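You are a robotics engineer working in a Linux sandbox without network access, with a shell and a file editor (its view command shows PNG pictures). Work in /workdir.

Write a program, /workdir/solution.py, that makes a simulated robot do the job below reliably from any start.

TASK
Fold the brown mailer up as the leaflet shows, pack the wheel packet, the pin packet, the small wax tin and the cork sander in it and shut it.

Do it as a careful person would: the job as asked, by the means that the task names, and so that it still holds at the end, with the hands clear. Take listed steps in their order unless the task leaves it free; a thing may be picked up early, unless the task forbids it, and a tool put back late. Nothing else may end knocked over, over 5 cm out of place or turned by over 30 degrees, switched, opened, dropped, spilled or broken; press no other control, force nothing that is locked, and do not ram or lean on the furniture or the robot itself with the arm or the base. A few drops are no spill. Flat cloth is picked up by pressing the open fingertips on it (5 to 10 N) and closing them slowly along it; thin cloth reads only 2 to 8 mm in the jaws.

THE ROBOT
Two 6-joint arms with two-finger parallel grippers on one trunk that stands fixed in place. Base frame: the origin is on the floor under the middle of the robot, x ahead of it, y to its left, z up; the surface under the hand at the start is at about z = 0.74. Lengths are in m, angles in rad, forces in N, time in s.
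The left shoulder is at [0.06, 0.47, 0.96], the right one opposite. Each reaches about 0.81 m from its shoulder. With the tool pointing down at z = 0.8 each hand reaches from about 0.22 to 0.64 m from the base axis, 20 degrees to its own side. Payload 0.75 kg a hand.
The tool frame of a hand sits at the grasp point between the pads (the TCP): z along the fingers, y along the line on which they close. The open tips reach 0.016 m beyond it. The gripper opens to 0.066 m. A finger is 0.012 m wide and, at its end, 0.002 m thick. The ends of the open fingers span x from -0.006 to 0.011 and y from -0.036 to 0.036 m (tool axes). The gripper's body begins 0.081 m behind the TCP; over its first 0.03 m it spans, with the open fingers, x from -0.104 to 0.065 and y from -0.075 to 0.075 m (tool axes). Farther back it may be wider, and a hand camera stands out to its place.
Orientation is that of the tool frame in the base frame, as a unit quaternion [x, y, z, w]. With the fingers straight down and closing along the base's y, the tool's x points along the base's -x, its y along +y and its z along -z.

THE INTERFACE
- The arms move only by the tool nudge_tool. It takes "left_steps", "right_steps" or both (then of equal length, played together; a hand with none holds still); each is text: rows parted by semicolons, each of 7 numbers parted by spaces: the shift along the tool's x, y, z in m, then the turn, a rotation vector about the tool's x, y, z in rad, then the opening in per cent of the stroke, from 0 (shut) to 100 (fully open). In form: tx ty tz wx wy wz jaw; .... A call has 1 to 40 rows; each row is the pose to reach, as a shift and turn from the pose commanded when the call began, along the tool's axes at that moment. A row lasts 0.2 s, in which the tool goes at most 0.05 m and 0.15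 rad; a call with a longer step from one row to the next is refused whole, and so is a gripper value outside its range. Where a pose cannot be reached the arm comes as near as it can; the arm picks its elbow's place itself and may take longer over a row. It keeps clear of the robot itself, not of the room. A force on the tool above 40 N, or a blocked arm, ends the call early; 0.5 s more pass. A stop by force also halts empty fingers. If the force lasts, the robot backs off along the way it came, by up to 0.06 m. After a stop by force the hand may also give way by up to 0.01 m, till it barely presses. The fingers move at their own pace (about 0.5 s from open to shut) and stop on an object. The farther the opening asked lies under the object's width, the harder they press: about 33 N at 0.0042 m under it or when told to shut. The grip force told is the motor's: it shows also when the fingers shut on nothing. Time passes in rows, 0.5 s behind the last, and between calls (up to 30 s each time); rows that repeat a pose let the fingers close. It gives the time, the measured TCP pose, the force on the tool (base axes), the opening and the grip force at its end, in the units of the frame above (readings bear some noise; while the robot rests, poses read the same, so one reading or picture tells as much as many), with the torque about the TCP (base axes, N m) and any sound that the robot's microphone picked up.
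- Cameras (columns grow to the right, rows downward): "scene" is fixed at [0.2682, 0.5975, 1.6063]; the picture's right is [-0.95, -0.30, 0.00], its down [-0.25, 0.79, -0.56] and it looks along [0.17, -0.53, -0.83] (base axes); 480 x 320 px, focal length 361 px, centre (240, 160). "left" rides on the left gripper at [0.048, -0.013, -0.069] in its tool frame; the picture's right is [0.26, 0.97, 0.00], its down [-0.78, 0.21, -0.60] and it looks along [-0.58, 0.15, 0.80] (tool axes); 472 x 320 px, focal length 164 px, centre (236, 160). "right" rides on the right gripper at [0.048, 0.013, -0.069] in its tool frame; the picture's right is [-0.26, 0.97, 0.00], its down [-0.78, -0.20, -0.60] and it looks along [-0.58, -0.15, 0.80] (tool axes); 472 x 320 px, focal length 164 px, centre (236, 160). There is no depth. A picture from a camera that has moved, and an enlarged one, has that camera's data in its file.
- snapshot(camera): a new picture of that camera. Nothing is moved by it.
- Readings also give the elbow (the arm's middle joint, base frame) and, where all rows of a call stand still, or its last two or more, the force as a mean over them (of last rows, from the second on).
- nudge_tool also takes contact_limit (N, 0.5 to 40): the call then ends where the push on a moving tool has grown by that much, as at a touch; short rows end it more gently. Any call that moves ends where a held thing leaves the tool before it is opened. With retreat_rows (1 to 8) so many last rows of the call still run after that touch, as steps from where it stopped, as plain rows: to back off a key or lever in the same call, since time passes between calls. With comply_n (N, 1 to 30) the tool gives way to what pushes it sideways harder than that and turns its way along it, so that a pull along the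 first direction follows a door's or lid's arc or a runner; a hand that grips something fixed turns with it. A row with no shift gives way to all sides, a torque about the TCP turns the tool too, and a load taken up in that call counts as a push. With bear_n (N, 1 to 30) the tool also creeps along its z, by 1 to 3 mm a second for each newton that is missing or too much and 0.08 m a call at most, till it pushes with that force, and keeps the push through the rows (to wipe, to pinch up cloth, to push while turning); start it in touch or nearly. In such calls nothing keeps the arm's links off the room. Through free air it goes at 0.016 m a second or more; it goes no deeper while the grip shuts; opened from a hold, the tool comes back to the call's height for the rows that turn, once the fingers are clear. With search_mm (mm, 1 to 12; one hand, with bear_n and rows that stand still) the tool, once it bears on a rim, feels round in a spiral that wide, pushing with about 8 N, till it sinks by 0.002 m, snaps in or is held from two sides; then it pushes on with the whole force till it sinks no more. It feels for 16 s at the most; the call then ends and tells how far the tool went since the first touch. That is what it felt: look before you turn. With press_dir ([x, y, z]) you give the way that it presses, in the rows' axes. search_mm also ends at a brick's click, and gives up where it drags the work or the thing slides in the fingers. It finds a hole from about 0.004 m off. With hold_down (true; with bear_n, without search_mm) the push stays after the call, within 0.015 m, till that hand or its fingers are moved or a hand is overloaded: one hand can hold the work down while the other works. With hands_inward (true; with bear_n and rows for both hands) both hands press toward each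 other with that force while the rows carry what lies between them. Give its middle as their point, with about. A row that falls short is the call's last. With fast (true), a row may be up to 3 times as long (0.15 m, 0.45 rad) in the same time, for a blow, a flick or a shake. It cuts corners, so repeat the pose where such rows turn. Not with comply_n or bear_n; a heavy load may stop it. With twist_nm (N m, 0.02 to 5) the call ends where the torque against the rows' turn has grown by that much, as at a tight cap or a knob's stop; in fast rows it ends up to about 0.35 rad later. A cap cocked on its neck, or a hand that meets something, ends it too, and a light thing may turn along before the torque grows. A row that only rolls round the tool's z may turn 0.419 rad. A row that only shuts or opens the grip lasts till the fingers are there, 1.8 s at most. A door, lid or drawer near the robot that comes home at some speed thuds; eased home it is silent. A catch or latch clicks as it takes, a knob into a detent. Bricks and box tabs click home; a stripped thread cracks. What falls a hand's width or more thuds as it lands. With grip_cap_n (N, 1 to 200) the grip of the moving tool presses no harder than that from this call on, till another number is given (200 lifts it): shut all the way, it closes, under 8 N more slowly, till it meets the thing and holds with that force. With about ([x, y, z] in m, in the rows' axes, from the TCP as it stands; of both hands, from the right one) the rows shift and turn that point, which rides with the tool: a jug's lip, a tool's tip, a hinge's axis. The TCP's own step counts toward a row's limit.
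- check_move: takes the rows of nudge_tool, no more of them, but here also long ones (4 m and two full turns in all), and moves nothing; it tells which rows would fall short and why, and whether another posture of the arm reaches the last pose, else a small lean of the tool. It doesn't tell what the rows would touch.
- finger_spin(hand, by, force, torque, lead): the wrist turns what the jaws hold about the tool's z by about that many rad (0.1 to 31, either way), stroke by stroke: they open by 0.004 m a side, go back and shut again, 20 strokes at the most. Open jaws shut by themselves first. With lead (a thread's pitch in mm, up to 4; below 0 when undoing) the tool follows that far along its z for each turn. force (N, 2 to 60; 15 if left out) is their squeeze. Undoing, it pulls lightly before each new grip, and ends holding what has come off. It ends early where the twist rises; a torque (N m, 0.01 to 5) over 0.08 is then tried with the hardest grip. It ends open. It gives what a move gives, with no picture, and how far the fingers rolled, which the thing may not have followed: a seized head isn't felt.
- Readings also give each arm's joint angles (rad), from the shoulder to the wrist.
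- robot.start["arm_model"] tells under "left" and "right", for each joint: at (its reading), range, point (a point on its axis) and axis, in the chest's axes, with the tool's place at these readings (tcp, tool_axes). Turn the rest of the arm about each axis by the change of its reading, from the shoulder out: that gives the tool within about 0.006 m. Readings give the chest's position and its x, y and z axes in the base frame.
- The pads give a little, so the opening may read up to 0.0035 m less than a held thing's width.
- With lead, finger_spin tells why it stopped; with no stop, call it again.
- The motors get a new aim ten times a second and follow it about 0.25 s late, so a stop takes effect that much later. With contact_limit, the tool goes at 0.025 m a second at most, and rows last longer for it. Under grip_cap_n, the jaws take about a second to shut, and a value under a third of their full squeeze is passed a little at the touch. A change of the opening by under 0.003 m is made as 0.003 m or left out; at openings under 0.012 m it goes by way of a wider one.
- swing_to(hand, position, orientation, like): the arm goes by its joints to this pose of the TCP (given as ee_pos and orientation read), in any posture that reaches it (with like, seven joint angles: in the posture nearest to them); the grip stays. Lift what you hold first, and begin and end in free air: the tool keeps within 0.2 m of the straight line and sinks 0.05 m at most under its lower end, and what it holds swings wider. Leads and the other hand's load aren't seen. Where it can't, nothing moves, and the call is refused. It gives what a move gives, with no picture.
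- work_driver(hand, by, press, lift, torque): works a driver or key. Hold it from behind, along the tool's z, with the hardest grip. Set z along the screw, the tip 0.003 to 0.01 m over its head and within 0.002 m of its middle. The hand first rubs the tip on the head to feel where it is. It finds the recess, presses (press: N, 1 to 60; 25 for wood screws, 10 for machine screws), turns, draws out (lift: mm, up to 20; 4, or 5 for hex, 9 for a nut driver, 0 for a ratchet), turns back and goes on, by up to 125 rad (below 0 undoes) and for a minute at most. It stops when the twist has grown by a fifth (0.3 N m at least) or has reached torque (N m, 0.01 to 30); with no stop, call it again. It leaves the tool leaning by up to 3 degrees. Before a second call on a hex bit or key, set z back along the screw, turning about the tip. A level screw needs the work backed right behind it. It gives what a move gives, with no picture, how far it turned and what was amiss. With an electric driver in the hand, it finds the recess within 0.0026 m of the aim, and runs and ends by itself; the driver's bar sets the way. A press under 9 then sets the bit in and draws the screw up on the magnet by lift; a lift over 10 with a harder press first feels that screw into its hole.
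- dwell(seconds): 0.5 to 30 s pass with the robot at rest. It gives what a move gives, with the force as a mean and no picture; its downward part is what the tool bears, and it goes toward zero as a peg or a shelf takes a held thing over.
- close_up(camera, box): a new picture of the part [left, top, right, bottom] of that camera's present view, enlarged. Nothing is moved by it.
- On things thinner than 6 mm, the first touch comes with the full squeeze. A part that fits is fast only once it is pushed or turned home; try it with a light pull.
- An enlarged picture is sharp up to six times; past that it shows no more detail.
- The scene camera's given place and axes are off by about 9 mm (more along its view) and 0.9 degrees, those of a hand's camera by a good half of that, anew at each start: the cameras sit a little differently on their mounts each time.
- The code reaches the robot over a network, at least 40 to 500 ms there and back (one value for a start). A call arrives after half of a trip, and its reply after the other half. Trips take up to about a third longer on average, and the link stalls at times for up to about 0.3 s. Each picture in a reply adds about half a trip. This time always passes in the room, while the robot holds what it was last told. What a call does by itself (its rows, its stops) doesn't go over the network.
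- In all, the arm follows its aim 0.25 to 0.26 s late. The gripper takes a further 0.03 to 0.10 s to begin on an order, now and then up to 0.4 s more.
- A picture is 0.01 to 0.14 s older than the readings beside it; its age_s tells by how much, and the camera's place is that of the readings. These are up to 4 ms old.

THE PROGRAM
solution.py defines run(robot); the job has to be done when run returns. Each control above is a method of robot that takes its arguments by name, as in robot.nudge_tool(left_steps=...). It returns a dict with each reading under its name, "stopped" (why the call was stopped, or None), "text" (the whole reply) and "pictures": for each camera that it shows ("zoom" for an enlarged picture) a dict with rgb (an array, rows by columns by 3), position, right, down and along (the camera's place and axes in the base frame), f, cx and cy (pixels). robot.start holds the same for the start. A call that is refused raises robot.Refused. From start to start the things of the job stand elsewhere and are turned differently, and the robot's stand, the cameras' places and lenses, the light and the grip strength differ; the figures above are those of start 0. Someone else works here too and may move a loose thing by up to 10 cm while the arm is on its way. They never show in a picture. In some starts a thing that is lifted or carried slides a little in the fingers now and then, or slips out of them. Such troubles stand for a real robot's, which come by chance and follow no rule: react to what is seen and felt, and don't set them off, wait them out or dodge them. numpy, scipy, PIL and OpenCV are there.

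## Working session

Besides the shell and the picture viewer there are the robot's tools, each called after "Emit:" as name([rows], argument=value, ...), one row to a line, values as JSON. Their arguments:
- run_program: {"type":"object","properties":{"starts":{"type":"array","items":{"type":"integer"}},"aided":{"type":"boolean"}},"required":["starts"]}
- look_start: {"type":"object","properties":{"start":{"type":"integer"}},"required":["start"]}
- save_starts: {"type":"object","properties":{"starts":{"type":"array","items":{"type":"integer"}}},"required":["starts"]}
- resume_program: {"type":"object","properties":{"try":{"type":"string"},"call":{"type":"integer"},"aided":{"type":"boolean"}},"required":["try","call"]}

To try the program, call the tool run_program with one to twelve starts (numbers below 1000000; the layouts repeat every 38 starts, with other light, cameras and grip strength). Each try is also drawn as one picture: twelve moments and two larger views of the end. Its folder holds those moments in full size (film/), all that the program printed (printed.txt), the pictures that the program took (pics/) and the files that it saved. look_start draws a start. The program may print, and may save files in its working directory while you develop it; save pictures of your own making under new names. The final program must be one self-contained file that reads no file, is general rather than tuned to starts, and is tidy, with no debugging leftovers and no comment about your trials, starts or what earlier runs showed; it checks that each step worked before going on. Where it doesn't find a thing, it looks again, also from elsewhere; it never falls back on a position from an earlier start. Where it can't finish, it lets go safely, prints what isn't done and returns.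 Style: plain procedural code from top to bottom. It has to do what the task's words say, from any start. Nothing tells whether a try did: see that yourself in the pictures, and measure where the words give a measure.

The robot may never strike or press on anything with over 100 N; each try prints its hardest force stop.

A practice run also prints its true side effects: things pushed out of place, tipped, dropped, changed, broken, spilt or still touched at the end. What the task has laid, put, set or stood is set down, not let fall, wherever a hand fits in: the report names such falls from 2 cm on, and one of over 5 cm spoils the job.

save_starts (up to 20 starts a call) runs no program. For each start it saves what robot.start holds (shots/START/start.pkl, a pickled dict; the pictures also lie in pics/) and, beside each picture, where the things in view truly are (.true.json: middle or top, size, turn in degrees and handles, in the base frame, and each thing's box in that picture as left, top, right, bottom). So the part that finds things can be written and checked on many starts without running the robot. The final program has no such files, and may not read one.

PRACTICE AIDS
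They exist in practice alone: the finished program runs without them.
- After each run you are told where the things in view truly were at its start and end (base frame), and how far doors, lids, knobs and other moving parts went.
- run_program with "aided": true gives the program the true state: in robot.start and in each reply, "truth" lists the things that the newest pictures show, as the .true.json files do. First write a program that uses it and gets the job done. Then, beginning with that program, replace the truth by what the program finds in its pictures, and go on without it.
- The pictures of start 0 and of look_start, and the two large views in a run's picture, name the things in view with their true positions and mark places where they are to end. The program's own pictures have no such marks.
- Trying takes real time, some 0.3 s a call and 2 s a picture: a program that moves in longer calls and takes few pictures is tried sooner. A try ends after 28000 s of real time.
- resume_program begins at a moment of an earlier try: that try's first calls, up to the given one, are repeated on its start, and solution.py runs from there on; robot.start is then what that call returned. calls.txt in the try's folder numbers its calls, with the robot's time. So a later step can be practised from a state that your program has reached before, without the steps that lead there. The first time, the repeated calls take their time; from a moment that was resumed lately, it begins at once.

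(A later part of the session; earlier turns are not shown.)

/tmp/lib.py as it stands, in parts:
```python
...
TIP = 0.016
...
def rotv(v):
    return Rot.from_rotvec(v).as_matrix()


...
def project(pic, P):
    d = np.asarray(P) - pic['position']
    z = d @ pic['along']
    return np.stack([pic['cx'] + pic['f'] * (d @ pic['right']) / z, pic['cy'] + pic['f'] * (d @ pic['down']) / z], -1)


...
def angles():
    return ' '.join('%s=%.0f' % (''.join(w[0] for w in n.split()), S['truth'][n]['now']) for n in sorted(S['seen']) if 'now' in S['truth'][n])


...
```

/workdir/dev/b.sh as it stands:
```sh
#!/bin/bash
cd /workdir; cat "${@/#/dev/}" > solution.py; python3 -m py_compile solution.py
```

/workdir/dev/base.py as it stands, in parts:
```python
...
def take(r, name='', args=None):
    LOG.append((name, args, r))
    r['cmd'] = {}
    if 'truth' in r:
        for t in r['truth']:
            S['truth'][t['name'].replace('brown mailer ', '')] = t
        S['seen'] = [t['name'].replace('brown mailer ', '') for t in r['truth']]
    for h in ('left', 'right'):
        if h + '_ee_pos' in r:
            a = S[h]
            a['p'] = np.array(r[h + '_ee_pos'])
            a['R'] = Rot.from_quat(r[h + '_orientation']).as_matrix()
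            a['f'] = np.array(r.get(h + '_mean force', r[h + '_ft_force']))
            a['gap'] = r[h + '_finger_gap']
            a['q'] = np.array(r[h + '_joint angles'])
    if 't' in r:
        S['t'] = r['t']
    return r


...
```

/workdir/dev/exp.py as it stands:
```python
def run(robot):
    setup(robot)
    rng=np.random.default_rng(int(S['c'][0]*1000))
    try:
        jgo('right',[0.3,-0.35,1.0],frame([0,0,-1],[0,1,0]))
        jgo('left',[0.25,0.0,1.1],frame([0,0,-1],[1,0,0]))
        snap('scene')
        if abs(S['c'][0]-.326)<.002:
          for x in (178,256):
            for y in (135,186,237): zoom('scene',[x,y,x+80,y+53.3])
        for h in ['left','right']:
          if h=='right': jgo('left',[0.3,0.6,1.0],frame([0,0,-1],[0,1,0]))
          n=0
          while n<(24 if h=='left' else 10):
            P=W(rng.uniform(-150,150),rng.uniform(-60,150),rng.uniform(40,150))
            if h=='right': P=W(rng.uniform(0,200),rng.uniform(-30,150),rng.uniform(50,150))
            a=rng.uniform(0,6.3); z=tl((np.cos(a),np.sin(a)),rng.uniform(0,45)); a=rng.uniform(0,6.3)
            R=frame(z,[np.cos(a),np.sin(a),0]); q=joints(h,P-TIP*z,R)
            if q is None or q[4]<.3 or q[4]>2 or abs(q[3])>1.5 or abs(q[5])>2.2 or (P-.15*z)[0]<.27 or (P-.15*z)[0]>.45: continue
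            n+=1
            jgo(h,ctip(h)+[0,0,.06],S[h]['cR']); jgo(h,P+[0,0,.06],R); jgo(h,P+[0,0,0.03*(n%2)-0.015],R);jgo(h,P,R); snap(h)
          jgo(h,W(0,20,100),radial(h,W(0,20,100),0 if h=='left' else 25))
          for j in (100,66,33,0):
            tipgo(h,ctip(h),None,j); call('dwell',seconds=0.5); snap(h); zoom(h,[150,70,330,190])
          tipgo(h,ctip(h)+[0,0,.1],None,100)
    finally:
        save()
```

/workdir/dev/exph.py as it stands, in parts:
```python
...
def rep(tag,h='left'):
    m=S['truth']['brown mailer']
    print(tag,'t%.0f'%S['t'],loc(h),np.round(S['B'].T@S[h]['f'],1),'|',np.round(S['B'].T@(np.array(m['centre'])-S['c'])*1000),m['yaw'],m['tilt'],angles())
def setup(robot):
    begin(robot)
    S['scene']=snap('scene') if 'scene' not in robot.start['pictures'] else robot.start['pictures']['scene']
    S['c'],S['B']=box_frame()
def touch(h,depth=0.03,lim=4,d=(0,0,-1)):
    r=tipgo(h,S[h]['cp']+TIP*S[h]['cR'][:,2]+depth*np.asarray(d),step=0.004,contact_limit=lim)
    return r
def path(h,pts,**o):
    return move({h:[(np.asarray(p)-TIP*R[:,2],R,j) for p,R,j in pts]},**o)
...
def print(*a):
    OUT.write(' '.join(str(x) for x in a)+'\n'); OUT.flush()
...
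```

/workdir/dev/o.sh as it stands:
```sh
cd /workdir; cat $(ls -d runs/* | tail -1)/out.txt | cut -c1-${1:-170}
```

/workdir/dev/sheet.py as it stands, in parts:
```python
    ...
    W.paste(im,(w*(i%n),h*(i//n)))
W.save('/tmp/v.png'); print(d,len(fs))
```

View /tmp/blank.png

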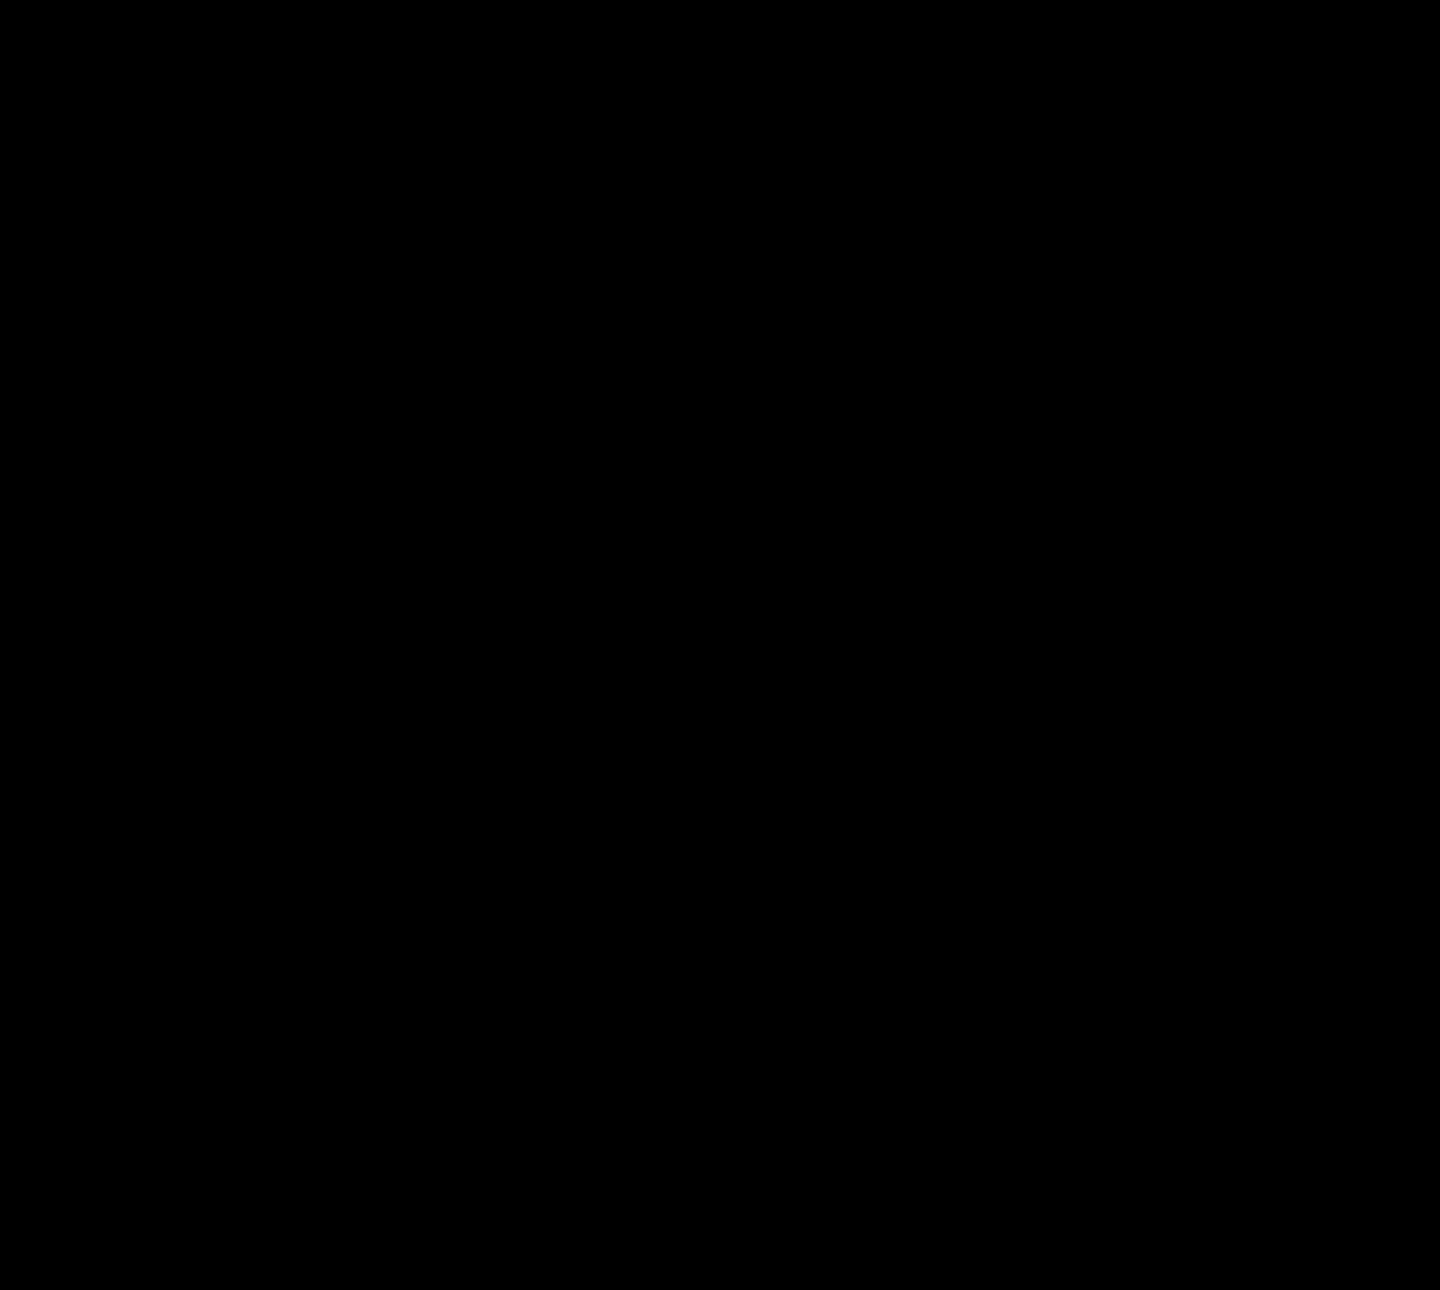

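```bash
cd /workdir; cat > dev/mock.py <<'E'
"""ideal robot for dry runs: python3 dev/mock.py START [run call]"""
import sys,os,pickle,json,runpy,glob,numpy as np
from scipy.spatial.transform import Rotation as Rot
sys.path.insert(0,'/workdir/dev')
K={}; exec(open('/workdir/dev/base.py').read()+open('/workdir/dev/kin.py').read(),K)
class Refused(Exception): pass
class Robot:
    Refused=Refused
    def __init__(s,st):
        s.start=pickle.load(open(f'/workdir/shots/{st}/start.pkl','rb'))
        th={}
        for c in ['scene','left','right']:
            for t in json.load(open(f'/workdir/shots/{st}/pics/000_{c}.true.json'))['things']: th[t['name']]=t
        for n in 'left outer wall,left inner wall,left wall top,right outer wall,right inner wall,right wall top,front wall,back wall,lid,tuck flap,left lid wing,right lid wing,left front ear,left back ear,right front ear,right back ear'.split(','):
            th['brown mailer '+n]={'name':'brown mailer '+n,'now':20.,'centre':[0,0,0],'pivot':[0,0,0]}
        s.start['truth']=s.truth=list(th.values())
        s.a={h:[np.array(s.start[h+'_ee_pos']),Rot.from_quat(s.start[h+'_orientation']).as_matrix(),100] for h in('left','right')}
        s.t=0; s.n=0
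    def rep(s,**k):
        s.n+=1
        r={'stopped':None,'text':'','t':s.t,'pictures':{},'truth':s.truth}
        for h,(p,R,j) in s.a.items():
            q=K['joints'](h,p,R); q=np.zeros(6) if q is None else q
            r.update({h+'_ee_pos':list(p),h+'_orientation':list(Rot.from_matrix(R).as_quat()),h+'_ft_force':[0,0,0],h+'_wrist_torque':[0,0,0],h+'_finger_gap':max(j*.00066,.002),h+'_finger_force':0,h+'_joint angles':list(np.insert(q,2,0))})
        r.update(k); return r
    def nudge_tool(s,left_steps=None,right_steps=None,**o):
        stop=None
        for h,st in(('left',left_steps),('right',right_steps)):
            if not st: continue
            rows=np.array([[float(x) for x in r.split()] for r in st.split(';')]); assert len(rows)<=40
            p0,R0,_=s.a[h]; p,R=p0,R0; q0=K['joints'](h,p,R); bad=set()
            for r in rows:
                p1=p0+R0@r[:3]; R1=R0@Rot.from_rotvec(r[3:6]).as_matrix()
                assert np.linalg.norm(p1-p)<.0501 and Rot.from_matrix(R.T@R1).magnitude()<.1501 and 0<=r[6]<=100
                p,R=p1,R1; q=K['joints'](h,p,R)
                if q is None: bad.add('reach')
                else:
                    if q[4]<.15: bad.add('singular')
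                    if q[4]>2.15 or abs(q[3])>3 or abs(q[5])>3 or q[1]>1.2 or q[2]>3.05 or q[1]<-1.8: bad.add('limit')
                    if q0 is not None and abs(q-q0).max()>.4: bad.add('jump')
                q0=q
                for c in [(x,y,z) for x,y,z in [(-.104,.02,-.1),(-.104,-.02,-.1),(.065,0,-.08),(0,.075,-.081),(0,-.075,-.081),(0,.04,-.2),(0,-.04,-.2),(.04,0,-.2),(-.04,0,-.2)]]:
                    w=p+R@c
                    if w[2]<.75: bad.add('table')
                    if w[2]<.845 and w[0]<.185: bad.add('platform')
                if 'contact_limit' in o and (p+.016*R[:,2])[2]<.741: stop='touch'; break
            if bad: print('call',s.n+1,h,bad,np.round(p,3),q if q is None else np.round(q,2))
            s.a[h]=[p,R,rows[-1,6]]; s.t+=.2*len(rows)+.8
        return s.rep(stopped=stop)
    def swing_to(s,hand,position,orientation,**o):
        s.a[hand][:2]=np.array(position),Rot.from_quat(orientation).as_matrix(); return s.rep()
    def dwell(s,seconds): s.t+=seconds; return s.rep()
    def snapshot(s,camera): return s.rep(pictures={camera:s.start['pictures'][camera]})
    def close_up(s,camera,box): return s.rep(pictures={'zoom':s.start['pictures'][camera]})
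if __name__=='__main__':
    os.makedirs('/tmp/mock',exist_ok=True); os.chdir('/tmp/mock')
    for st in sys.argv[1:]:
        r=Robot(int(st)); runpy.run_path('/workdir/solution.py')['run'](r); print('ok',st,r.n,'calls',round(r.t),'s')
E
sed -i 's/\[0.25,0.0,1.1\]/[0.25,0.1,1.05]/' dev/exp.py; dev/b.sh base.py kin.py exph.py exp.py; python3 dev/mock.py 0 36
cat > dev/ld.py <<'E'
import pickle,glob,sys
def rdir(d,s='*'):
    if d=='last': return sorted(glob.glob('/workdir/runs/*_start%s'%s))[-1]
    return glob.glob('/workdir/runs/%03d_start%s'%(int(d),s))[0]
def load(d,s='*'): return pickle.load(open(rdir(d,s)+'/log.pkl','rb'))
E
```

```text
Traceback (most recent call last):
  File "/workdir/dev/mock.py", line 58, in <module>
    r=Robot(int(st)); runpy.run_path('/workdir/solution.py')['run'](r); print('ok',st,r.n,'calls',round(r.t),'s')
                      ~~~~~~~~~~~~~~~~~~~~~~~~~~~~~~~~~~~~~~~~~~~~~^^^
  File "/workdir/solution.py", line 243, in run
    jgo(h,ctip(h)+[0,0,.06],S[h]['cR']); jgo(h,P+[0,0,.06],R); jgo(h,P+[0,0,0.03*(n%2)-0.015],R);jgo(h,P,R); snap(h)
                                         ~~~^^^^^^^^^^^^^^^^^
  File "/workdir/solution.py", line 220, in jgo
    n=int(np.abs(q1-q0).max()/0.09)+1
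                 ~~^~~
TypeError: unsupported operand type(s) for -: 'NoneType' and 'float'
```

```bash
cd /workdir; sed -i 's/if q is None or q\[4\]<.3/if q is None or joints(h,P-TIP*z+[0,0,.07],R) is None or q[4]<.3/; s/jgo(h,W(0,20,100),radial(h,W(0,20,100),0 if h==.left. else 25))/P=W(0 if h=="left" else 120,20,100); jgo(h,P,radial(h,P,0 if h=="left" else 25))/' dev/exp.py; dev/b.sh base.py kin.py exph.py exp.py; python3 dev/mock.py 0 36
```

```text
ok 0 223 calls 307 s
ok 36 216 calls 307 s
```

Emit:
run_program(starts=[0,36], aided=true)

```text
start 0: the program ran to its end; ended at 319 s after 223 calls; force stops 0; side effects: none; picture: runs/010_start0/film.png
truly, at the start (base frame, m): brown mailer middle [0.326, 0.183, 0.741], turned -122.0 degrees; wheel packet middle [0.379, -0.19, 0.765], turned -167.0 degrees; brown mailer inside top [0.329, 0.181, 0.743], turned -122.0 degrees; pin packet middle [0.358, -0.121, 0.765], turned -154.0 degrees; small wax tin middle [0.468, -0.16, 0.765], turned 109.0 degrees; cork sander middle [0.445, -0.092, 0.765], turned -173.0 degrees; goods board middle [0.413, -0.142, 0.748], turned 109.0 degrees; brown mailer right outer wall middle [0.262, 0.079, 0.741], turned to -0.0 degrees (shut 90.0, open 0.0); brown mailer right wall top middle [0.245, 0.051, 0.741], turned to 0.0 degrees (shut 90.0, open 0.0); brown mailer right inner wall middle [0.228, 0.024, 0.741], turned to 0.0 degrees (shut 90.0, open 0.0); brown mailer right back ear middle [0.338, 0.042, 0.741], turned to 0.0 degrees (shut 90.0, open 0.0); brown mailer right front ear middle [0.194, 0.129, 0.741], turned to -0.0 degrees (shut 90.0, open 0.0); brown mailer back wall middle [0.399, 0.139, 0.741], turned to -0.0 degrees (shut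 90.0, open 0.0); brown mailer front wall middle [0.253, 0.228, 0.741], turned to 0.0 degrees (shut 90.0, open 0.0); brown mailer right lid wing middle [0.417, 0.006, 0.741], turned to 0.0 degrees (shut 90.0, open 0.0); brown mailer lid middle [0.47, 0.095, 0.741], turned to -0.0 degrees (shut 90.0, open 0.0)
truly, at the end (base frame, m): brown mailer middle [0.326, 0.183, 0.741], turned -122.0 degrees; wheel packet middle [0.379, -0.19, 0.765], turned -167.0 degrees; brown mailer inside top [0.329, 0.181, 0.743], turned -122.0 degrees; pin packet middle [0.358, -0.121, 0.765], turned -154.0 degrees; small wax tin middle [0.468, -0.16, 0.765], turned 109.0 degrees; cork sander middle [0.445, -0.092, 0.765], turned -173.0 degrees; brown mailer right outer wall middle [0.262, 0.079, 0.741], turned to -0.0 degrees (shut 90.0, open 0.0); brown mailer right wall top middle [0.245, 0.051, 0.741], turned to 0.0 degrees (shut 90.0, open 0.0); brown mailer right back ear middle [0.338, 0.042, 0.741], turned to 0.0 degrees (shut 90.0, open 0.0); brown mailer right inner wall middle [0.228, 0.024, 0.741], turned to 0.0 degrees (shut 90.0, open 0.0); brown mailer right front ear middle [0.194, 0.129, 0.741], turned to -0.0 degrees (shut 90.0, open 0.0); brown mailer back wall middle [0.399, 0.139, 0.741], turned to -0.0 degrees (shut 90.0, open 0.0); brown mailer right lid wing middle [0.417, 0.006, 0.741], turned to 0.0 degrees (shut 90.0, open 0.0); brown mailer front wall middle [0.253, 0.228, 0.741], turned to 0.0 degrees (shut 90.0, open 0.0); brown mailer lid middle [0.47, 0.095, 0.741], turned to -0.0 degrees (shut 90.0, open 0.0); goods board middle [0.413, -0.142, 0.748], turned 109.0 degrees
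truly, parts that move: brown mailer right outer wall turns from 90 (shut) to 0 (open) degrees: -0 at the start, -0 to -0 on the way, -0 at the end; brown mailer right wall top turns from 90 (shut) to 0 (open) degrees: 0 at the start, 0 to 0 on the way, 0 at the end; brown mailer right inner wall turns from 90 (shut) to 0 (open) degrees: 0 at the start, 0 to 0 on the way, 0 at the end; brown mailer right back ear turns from 90 (shut) to 0 (open) degrees: 0 at the start, 0 to 0 on the way, 0 at the end; brown mailer right front ear turns from 90 (shut) to 0 (open) degrees: -0 at the start, -0 to -0 on the way, -0 at the end; brown mailer back wall turns from 90 (shut) to 0 (open) degrees: -0 at the start, -0 to -0 on the way, -0 at the end; brown mailer front wall turns from 90 (shut) to 0 (open) degrees: 0 at the start, 0 to 0 on the way, 0 at the end; brown mailer right lid wing turns from 90 (shut) to 0 (open) degrees: 0 at the start, 0 to 0 on the way, 0 at the end

start 36: the program ran to its end; ended at 314 s after 216 calls; force stops 0; side effects: none; picture: runs/010_start36/film.png
truly, at the start (base frame, m): brown mailer middle [0.33, 0.13, 0.741], turned -84.0 degrees; wheel packet middle [0.423, -0.206, 0.765], turned -6.0 degrees; brown mailer inside top [0.334, 0.13, 0.743], turned -84.0 degrees; pin packet middle [0.421, -0.278, 0.765], turned 7.0 degrees; small wax tin middle [0.329, -0.206, 0.765], turned -90.0 degrees; cork sander middle [0.329, -0.278, 0.765], turned -12.0 degrees; goods board middle [0.375, -0.24, 0.748], turned -90.0 degrees; brown mailer right outer wall middle [0.343, 0.008, 0.741], turned to -0.0 degrees (shut 90.0, open 0.0); brown mailer right back ear middle [0.426, 0.024, 0.741], turned to 0.0 degrees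 (shut 90.0, open 0.0); brown mailer back wall middle [0.416, 0.139, 0.741], turned to -0.0 degrees (shut 90.0, open 0.0); brown mailer right wall top middle [0.346, -0.024, 0.741], turned to 0.0 degrees (shut 90.0, open 0.0); brown mailer right front ear middle [0.258, 0.007, 0.741], turned to -0.0 degrees (shut 90.0, open 0.0); brown mailer front wall middle [0.246, 0.121, 0.741], turned to 0.0 degrees (shut 90.0, open 0.0); brown mailer right inner wall middle [0.35, -0.056, 0.741], turned to 0.0 degrees (shut 90.0, open 0.0); brown mailer right lid wing middle [0.51, 0.045, 0.741], turned to 0.0 degrees (shut 90.0, open 0.0); brown mailer lid middle [0.499, 0.147, 0.741], turned to -0.0 degrees (shut 90.0, open 0.0)
truly, at the end (base frame, m): brown mailer middle [0.33, 0.13, 0.741], turned -84.0 degrees; wheel packet middle [0.423, -0.206, 0.765], turned -6.0 degrees; brown mailer inside top [0.334, 0.13, 0.743], turned -84.0 degrees; pin packet middle [0.421, -0.278, 0.765], turned 7.0 degrees; small wax tin middle [0.329, -0.206, 0.765], turned -90.0 degrees; cork sander middle [0.329, -0.278, 0.765], turned -12.0 degrees; brown mailer right outer wall middle [0.343, 0.008, 0.741], turned to -0.0 degrees (shut 90.0, open 0.0); brown mailer right wall top middle [0.346, -0.024, 0.741], turned to 0.0 degrees (shut 90.0, open 0.0); brown mailer right inner wall middle [0.35, -0.056, 0.741], turned to 0.0 degrees (shut 90.0, open 0.0); brown mailer right back ear middle [0.426, 0.024, 0.741], turned to 0.0 degrees (shut 90.0, open 0.0); brown mailer right front ear middle [0.258, 0.007, 0.741], turned to -0.0 degrees (shut 90.0, open 0.0); brown mailer back wall middle [0.416, 0.139, 0.741], turned to -0.0 degrees (shut 90.0, open 0.0); brown mailer right lid wing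 middle [0.51, 0.045, 0.741], turned to 0.0 degrees (shut 90.0, open 0.0); brown mailer front wall middle [0.246, 0.121, 0.741], turned to 0.0 degrees (shut 90.0, open 0.0); brown mailer lid middle [0.499, 0.147, 0.741], turned to -0.0 degrees (shut 90.0, open 0.0); goods board middle [0.375, -0.24, 0.748], turned -90.0 degrees
truly, parts that move: brown mailer right outer wall turns from 90 (shut) to 0 (open) degrees: -0 at the start, -0 to -0 on the way, -0 at the end; brown mailer right back ear turns from 90 (shut) to 0 (open) degrees: 0 at the start, 0 to 0 on the way, 0 at the end; brown mailer back wall turns from 90 (shut) to 0 (open) degrees: -0 at the start, -0 to -0 on the way, -0 at the end; brown mailer right wall top turns from 90 (shut) to 0 (open) degrees: 0 at the start, 0 to 0 on the way, 0 at the end; brown mailer right front ear turns from 90 (shut) to 0 (open) degrees: -0 at the start, -0 to -0 on the way, -0 at the end; brown mailer front wall turns from 90 (shut) to 0 (open) degrees: 0 at the start, 0 to 0 on the way, 0 at the end; brown mailer right inner wall turns from 90 (shut) to 0 (open) degrees: 0 at the start, 0 to 0 on the way, 0 at the end; brown mailer right lid wing turns from 90 (shut) to 0 (open) degrees: 0 at the start, 0 to 0 on the way, 0 at the end
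```

```bash
cd /workdir; cat runs/010*/out.txt | cut -c1-150; cat dev/base.py dev/kin.py > /tmp/lib.py; cd dev; cat > /tmp/a.py <<'E'
import sys; sys.path.insert(0,'/tmp'); sys.path.insert(0,'/workdir/dev')
from ld import *
from lib import *
L=load(10,0)
Z=[r['pictures']['zoom'] for n,a,r in L if n=='close_up' and a['camera']=='scene']
c=np.array([.326,.183,.7428]);B=rotv([0,0,np.radians(-121.7)])
s=3
U,V=np.meshgrid(np.arange(-240,240,1/s),np.arange(295,-135,-1/s))
P=c+np.stack([U,V,0*U],-1)@B.T/1000
out=np.zeros(U.shape+(3,),np.uint8)
for p in Z:
    q=(project(p,P)-.5).astype(np.float32); im=cv2.remap(p['rgb'],q[...,0],q[...,1],cv2.INTER_CUBIC)
    m=(q[...,0]>1)&(q[...,0]<478)&(q[...,1]>1)&(q[...,1]<318); out[m]=im[m]
cv2.imwrite('/tmp/blank.png',out[...,::-1])
E
python3 /tmp/a.py
```

```text
(no output)
```

View /tmp/blank.png

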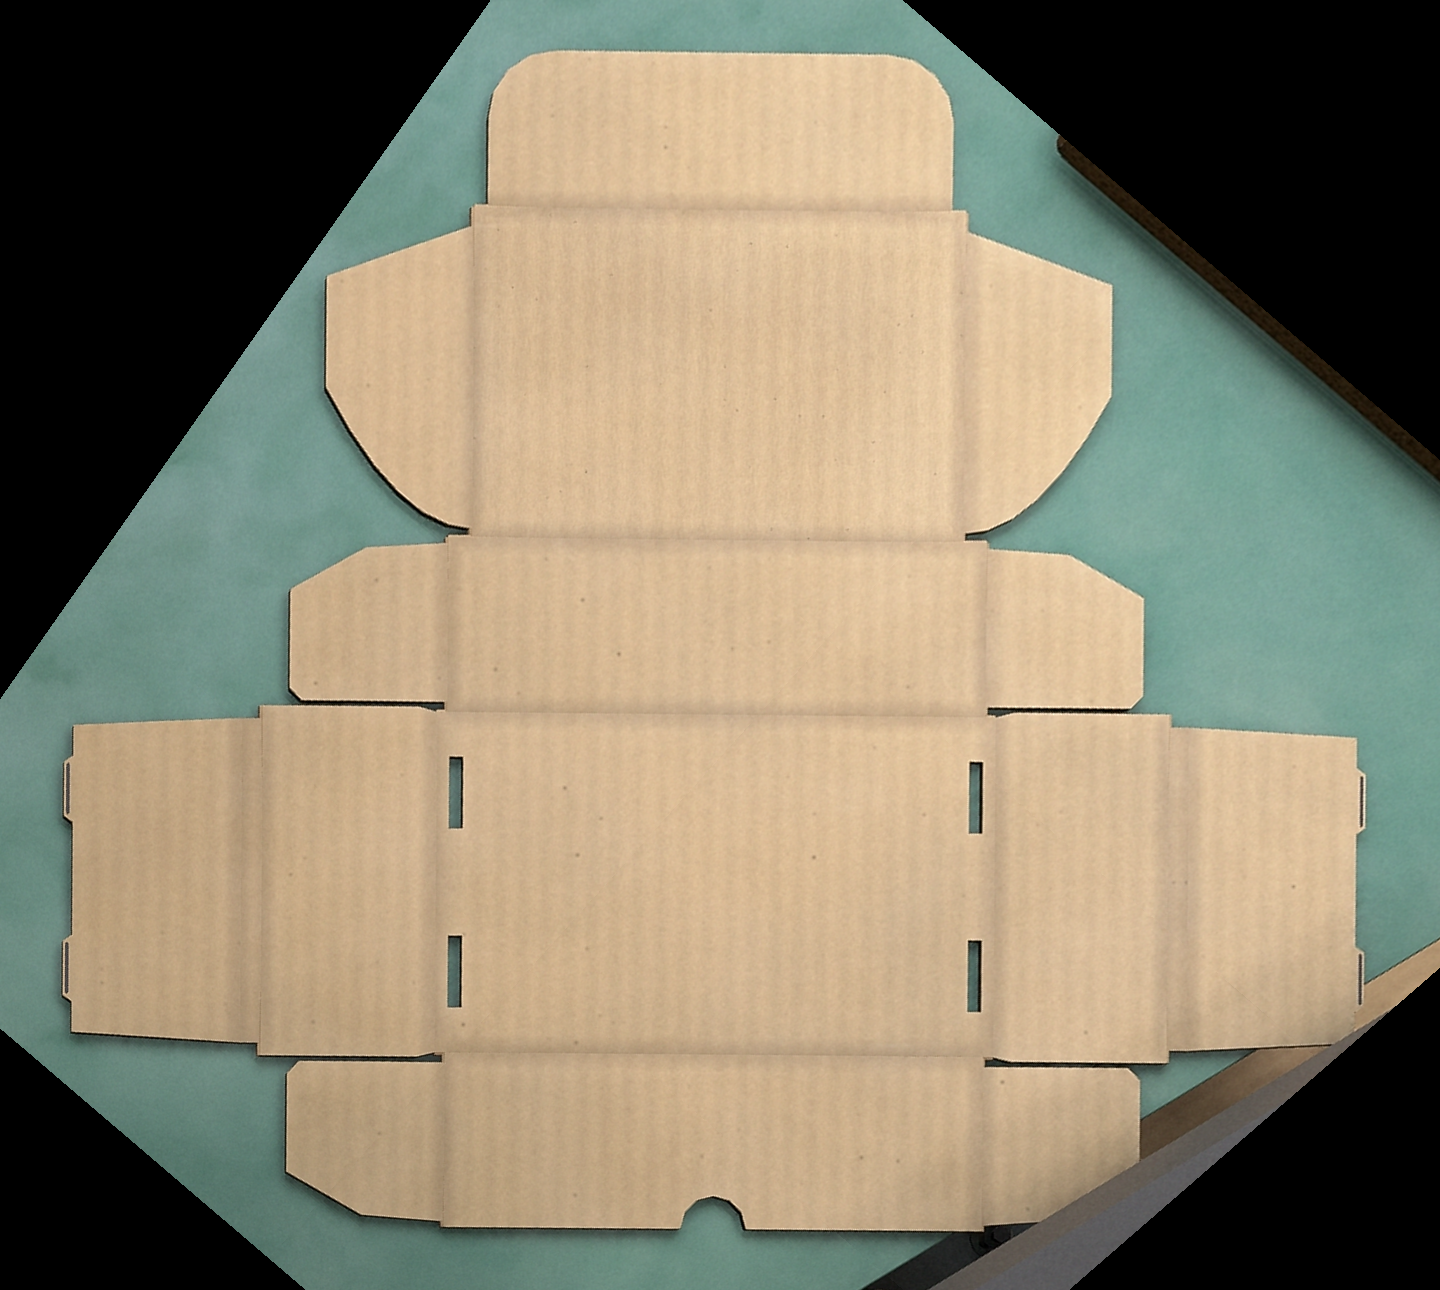

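```bash
cd /workdir; cat > dev/model.py <<'E'


# The blank, in mm: u to the right, v toward the lid. Each panel: parent, a point on its crease, crease direction, outline.
CARD = 3.0
TABLE = 0.74


def mirrored(half):
    return half + [(-u, v) for u, v in half[::-1]]


PANELS = {
    'base': (None, None, None, mirrored([(93.3, -56.5), (93.3, 56.5)])),
    'front': ('base', (0, -56.5), (-1, 0), mirrored([(4.2, -104.6), (8.8, -108.6), (11, -114.8), (89.9, -114.8), (89.9, -56.5)])),
    'back': ('base', (0, 56.5), (1, 0), mirrored([(89.9, 56.5), (89.9, 114.4)])),
    'lid': ('back', (0, 114.4), (1, 0), mirrored([(82.2, 114.4), (82.2, 224.6)])),
    'flap': ('lid', (0, 224.3), (1, 0), mirrored([(77.3, 224.6), (77.2, 254.2), (75.5, 262.9), (70.7, 270.4), (62.7, 275.2), (55, 276.7)])),
}
EAR = [(89.9, 59.6), (137.8, 59.7), (141.8, 63.7), (141.8, 96.7), (117.6, 110.6), (89.9, 112.5)]
for tag, sign in (('R', 1), ('L', -1)):
    for name, parent, crease, outline in (
            ('outer', 'base', 93.3, [(93.3, -56.9), (99, -57.8), (151.3, -57.8), (151.3, 57.8), (99, 57.8), (93.3, 56.9)]),
            ('top', 'outer' + tag, 151.3, [(151.3, -53.7), (158, -53.5), (158, 53.5), (151.3, 53.7)]),
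            ('inner', 'top' + tag, 158, [(158, -53.5), (213.5, -50.6), (213.5, 50.6), (158, 53.5)]),
            ('earF', 'front', 89.9, [(u, -v) for u, v in EAR[::-1]]),
            ('earB', 'back', 89.9, EAR),
            ('wing', 'lid', 81.9, [(82.2, 117.5), (91.2, 119), (98.8, 123), (106.5, 129.3), (114.6, 138.8), (123.3, 150.9),
                                   (130.4, 163.7), (130.4, 200.8), (82.2, 217.6)])):
        PANELS[name + tag] = (parent, (sign * crease, 0), (0, -sign), [(sign * u, v) for u, v in outline[::sign]])
SLOTS = [[(a * 84.2, b * 17.8), (a * 84.2, b * 41.4), (a * 88.9, b * 41.4), (a * 88.9, b * 17.8)][::a * b] for a in (1, -1) for b in (1, -1)]


def fold(angles):
    """Each panel's rotation and offset in the mailer's frame, for crease angles in degrees."""
    out = {}
    for name, (parent, at, axis, _) in PANELS.items():
        if parent is None:
            out[name] = np.eye(3), np.zeros(3)
            continue
        R0, t0 = out[parent]
        c, s = np.cos(np.radians(angles.get(name, 0))), np.sin(np.radians(angles.get(name, 0)))
        x, y = axis
        R = np.array([[c + x * x * (1 - c), 0, y * s], [0, c + y * y * (1 - c), -x * s], [-y * s, x * s, c]])
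        p = np.array([at[0], at[1], CARD / 2])
        out[name] = R0 @ R, t0 + R0 @ (p - R @ p)
    return out
E
cat dev/base.py dev/kin.py dev/model.py > /tmp/lib.py
cat > dev/flatfit.py <<'E'
import sys; sys.path.insert(0,'/tmp'); sys.path.insert(0,'/workdir/dev')
from ld import *
from lib import *
from scipy.ndimage import map_coordinates
def samples():
    P=[];N=[]
    polys=[np.array(p[3],float) for p in PANELS.values()]
    for poly in polys+[np.array(s,float) for s in SLOTS]:
        slot=len(poly)==4 and abs(abs(poly[0,0])-86.5)<3 and abs(poly[:,1]).max()<45
        for a,b in zip(poly,np.roll(poly,-1,0)):
            l=np.linalg.norm(b-a); d=(b-a)/l; n=np.array([d[1],-d[0]])
            k=int(l/2.5)
            for t in (np.arange(k)+.5)/max(k,1):
                p=a+(b-a)*t
                if abs(p[0])>213 and 17<abs(p[1])<42: continue
                if slot or not any(cv2.pointPolygonTest(q.astype(np.float32),tuple(p+n*1.),False)>=0 for q in polys): P.append([*p,3]);N.append([*n,0])
    return np.array(P),np.array(N)
PS,NS=samples()
def cam(pic,x):
    R=rotv(x[3:]); q=dict(pic); q['position']=pic['position']+x[:3]
    for k in('right','down','along'): q[k]=R@pic[k]
    return q
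def fit(pic,c,B):
    rgb=pic['rgb'].astype(np.float32); red=cv2.GaussianBlur(rgb,(0,0),.6)
    ch=np.log((red[...,0]+8)/(red[...,1]+8)); lum=np.sqrt(red[...,0])
    dark=cv2.morphologyEx((red.max(2)<75).astype(np.uint8),cv2.MORPH_OPEN,np.ones((7,7))); dark=cv2.dilate(dark,np.ones((7,7)))
    x=np.zeros(6); Pw=c+PS@B.T/1000; Nw=NS@B.T/1000
    for rng in (25,25,18,18,12,8,5,3,2,2):
        q=cam(pic,x); p=project(q,Pw); t=project(q,Pw+np.cross(Nw,[0,0,1])*.3)-p; n=np.stack([t[:,1],-t[:,0]],1); n/=np.linalg.norm(n,axis=1)[:,None]
        n*=np.sign(((project(q,Pw+Nw*.3)-p)*n).sum(1))[:,None]
        ok=((Pw-q['position'])@q['along']>.03)&(p[:,0]>3)&(p[:,0]<469)&(p[:,1]>3)&(p[:,1]<317)
        s=np.arange(-rng-1,rng+1.01,.25); xy=p[:,None]+n[:,None]*s[None,:,None]-.5
        f=lambda im:map_coordinates(im,[xy[...,1],xy[...,0]],order=1,mode='nearest')
        v=f(ch)*12 if rng>6 else f(lum); g=v[:,:-4]-v[:,4:]; g[f(dark)[:,2:-2]>0]=0
        k=g.argmax(1); gm=g.max(1); ok&=(gm>.8)&(k>0)&(k<g.shape[1]-1)
        w0=np.clip(g-.6*gm[:,None],0,None)*(abs(np.arange(g.shape[1])-k[:,None])<8); d=(w0*s[2:-2]).sum(1)/(w0.sum(1)+1e-9)
        tgt=p+n*d[:,None]
        for it in range(4):
            r0=((project(cam(pic,x),Pw)-tgt)*n).sum(1)[ok]
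            J=np.stack([(((project(cam(pic,x+e*1e-5),Pw)-tgt)*n).sum(1)[ok]-r0)/1e-5 for e in np.eye(6)],1)
            sc=max(rng/4,.4); w=1/(1+(r0/sc)**2)/sc**2; Pr=np.diag([1/.01**2]*3+[1/.06**2]*3)*(10 if rng>6 else 1)
            H=J.T@(J*w[:,None])+Pr; x=x-np.linalg.solve(H,J.T@(w*r0)+Pr@x)
    return x,ok.sum(),np.median(abs(r0)) if len(r0) else 9,np.sqrt(np.diag(np.linalg.inv(H)))
def truepose(th):
    from scipy.optimize import least_squares
    nm={'':(0,0),' right outer wall':(122.6,0),' right wall top':(154.8,0),' right inner wall':(186.8,0),' right back ear':(114.8,84.2),' right front ear':(114.8,-84.2),' back wall':(0,85.7),' front wall':(0,-85.1),' right lid wing':(103.2,170.5),' lid':(0,169.6),' tuck flap':(0,249.8)}
    for k in list(nm):
        if 'right' in k: nm[k.replace('right','left')]=(-nm[k][0],nm[k][1])
    A=np.array([nm[k] for k in nm if 'brown mailer'+k in th])/1000; Bp=np.array([th['brown mailer'+k]['centre'][:2] for k in nm if 'brown mailer'+k in th])
    a=A-A.mean(0);b=Bp-Bp.mean(0); y=np.arctan2((a[:,0]*b[:,1]-a[:,1]*b[:,0]).sum(),(a*b).sum()); B=rotv([0,0,y])
    return np.array([*(Bp.mean(0)-B[:2,:2]@A.mean(0)),.74]),B
if __name__=='__main__':
  data={}
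  for st in (0,36):
    L=load(10,st); th={}
    for n,a,r in L:
        for t in r.get('truth',[]): th[t['name']]=t
    c,B=truepose(th); rows=[]; ims=[]
    for i,(n,a,r) in enumerate(L):
        if n=='snapshot' and a['camera']!='scene':
            h=a['camera']; pic=r['pictures'][h]; pr=L[i-1][2]
            x,k,med,sd=fit(pic,c,B)
            p=np.array(pr[h+'_ee_pos']);R=Rot.from_quat(pr[h+'_orientation']).as_matrix()
            q=cam(pic,x); Rc=rotv(x[3:]); tp=p+TIP*R[:,2]; dt=q['position']+Rc@(tp-pic['position'])-tp
            rows.append(dict(h=h,x=x,k=k,med=med,sd=sd,p=p,R=R,q=np.delete(pr[h+'_joint angles'],2),pic={k:v for k,v in pic.items() if k!='rgb'},dt=dt))
            im=pic['rgb'].copy()
            for u in project(q,c+PS@B.T/1000):
                if abs(u).max()<999: cv2.circle(im,(int(u[0]),int(u[1])),1,(255,0,255),-1)
            ims.append(im)
            if st==36 and len(rows)%2: print(h[0],k,'%.2f'%med,'tip err',np.round(dt*1000,1),'rot',np.round(np.degrees(x[3:]),1),'q',np.round(rows[-1]['q'],1))
    data[st]=rows
  pickle.dump(data,open('/tmp/cal.pkl','wb'))
  cv2.imwrite('/tmp/v.png',cv2.resize(np.vstack([np.hstack(ims[i:i+4]) for i in (0,4,28)]),None,fx=.75,fy=.75,interpolation=cv2.INTER_AREA)[...,::-1])
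E
python3 dev/flatfit.py
```

```text
l 147 0.09 tip err [10.4  0.1 11.9] rot [ 3.6 -6.1 -1.5] q [ 1.1  1.   0.6 -0.7  1.3  1. ]
l 437 0.14 tip err [  2.6  10.8 -18.2] rot [ 6.3 -3.  -4.4] q [0.6 0.4 1.6 0.3 1.1 0.9]
l 269 0.12 tip err [11.9 -2.8 -9.1] rot [ 5.4 -4.2 -3.2] q [ 0.9  0.7  1.2 -0.1  1.3 -0.6]
l 191 0.12 tip err [  2.    2.6 -25.1] rot [ 6.1 -3.8 -3.2] q [0.8 1.  0.8 0.5 1.4 0. ]
l 379 0.15 tip err [ 9.5 10.4 -9.4] rot [ 5.8 -4.8 -1.7] q [0.8 0.9 0.8 0.  1.5 1. ]
l 287 0.15 tip err [-20.   -3.7 -17.2] rot [ 3.9 -0.3 -7.5] q [0.3 0.2 2.3 0.9 0.6 1.4]
l 316 0.19 tip err [  8.7   0.5 -14.4] rot [ 5.8 -2.5 -4.2] q [ 0.6  0.5  1.5  0.2  1.1 -0.2]
l 360 0.13 tip err [ 10.8  10.1 -11.4] rot [ 5.3 -2.8 -5.7] q [0.7 0.3 2.  0.1 0.9 0.6]
l 172 0.11 tip err [ 3.4 15.9 -9.3] rot [ 5.9 -2.3 -5.3] q [0.5 0.4 1.8 0.1 1.2 1.3]
l 153 0.14 tip err [ 9.9  5.5 -3.5] rot [ 5.  -2.1 -4.7] q [ 0.6  0.2  2.  -0.4  0.7  1.8]
l 382 0.12 tip err [ 11.5   6.9 -14.2] rot [ 4.5 -4.9 -4.4] q [1.  0.7 1.4 0.1 1.  0.8]
l 387 0.12 tip err [ -1.2  -7.9 -13.4] rot [ 5.  -3.3 -4.8] q [ 1.   0.2  1.9  0.   0.7 -2. ]
l 396 0.19 tip err [ 15.    1.3 -10. ] rot [ 5.  -3.7 -4.6] q [ 0.9  0.5  1.6  0.   1.1 -0. ]
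l 348 0.21 tip err [ 14.7   1.5 -10.4] rot [ 4.9 -3.8 -4.7] q [ 0.9  0.5  1.6  0.   1.1 -0. ]
r 395 0.19 tip err [ 7.4 -1.9 -1.9] rot [ 1.7  0.9 -1.7] q [ 0.8  1.   0.6  0.4  1.2 -1.6]
r 297 0.21 tip err [-6.7  3.9  1.4] rot [ 2.1  0.8 -1.9] q [0.8 0.9 0.8 0.4 1.4 1.6]
r 270 0.23 tip err [-6.8  5.2  0.7] rot [ 2.   0.8 -1.9] q [0.9 1.  0.7 0.3 1.4 1.8]
r 254 0.19 tip err [-8.7  3.6 -6.8] rot [ 1.9  0.9 -1.5] q [ 1.   0.8  1.  -0.1  1.4  2. ]
r 410 0.11 tip err [-0.6 -5.7 -3.7] rot [ 1.3  0.7 -2.8] q [ 0.9  0.6  1.4  0.4  0.7 -0.3]
r 386 0.13 tip err [-0.4 -6.9 -5.4] rot [ 1.6  0.9 -2.3] q [ 1.   0.6  1.5 -0.   0.6  0. ]
r 368 0.17 tip err [-0.3 -6.8 -5.4] rot [ 1.6  0.9 -2.3] q [ 1.   0.6  1.5 -0.   0.6 -0. ]
```

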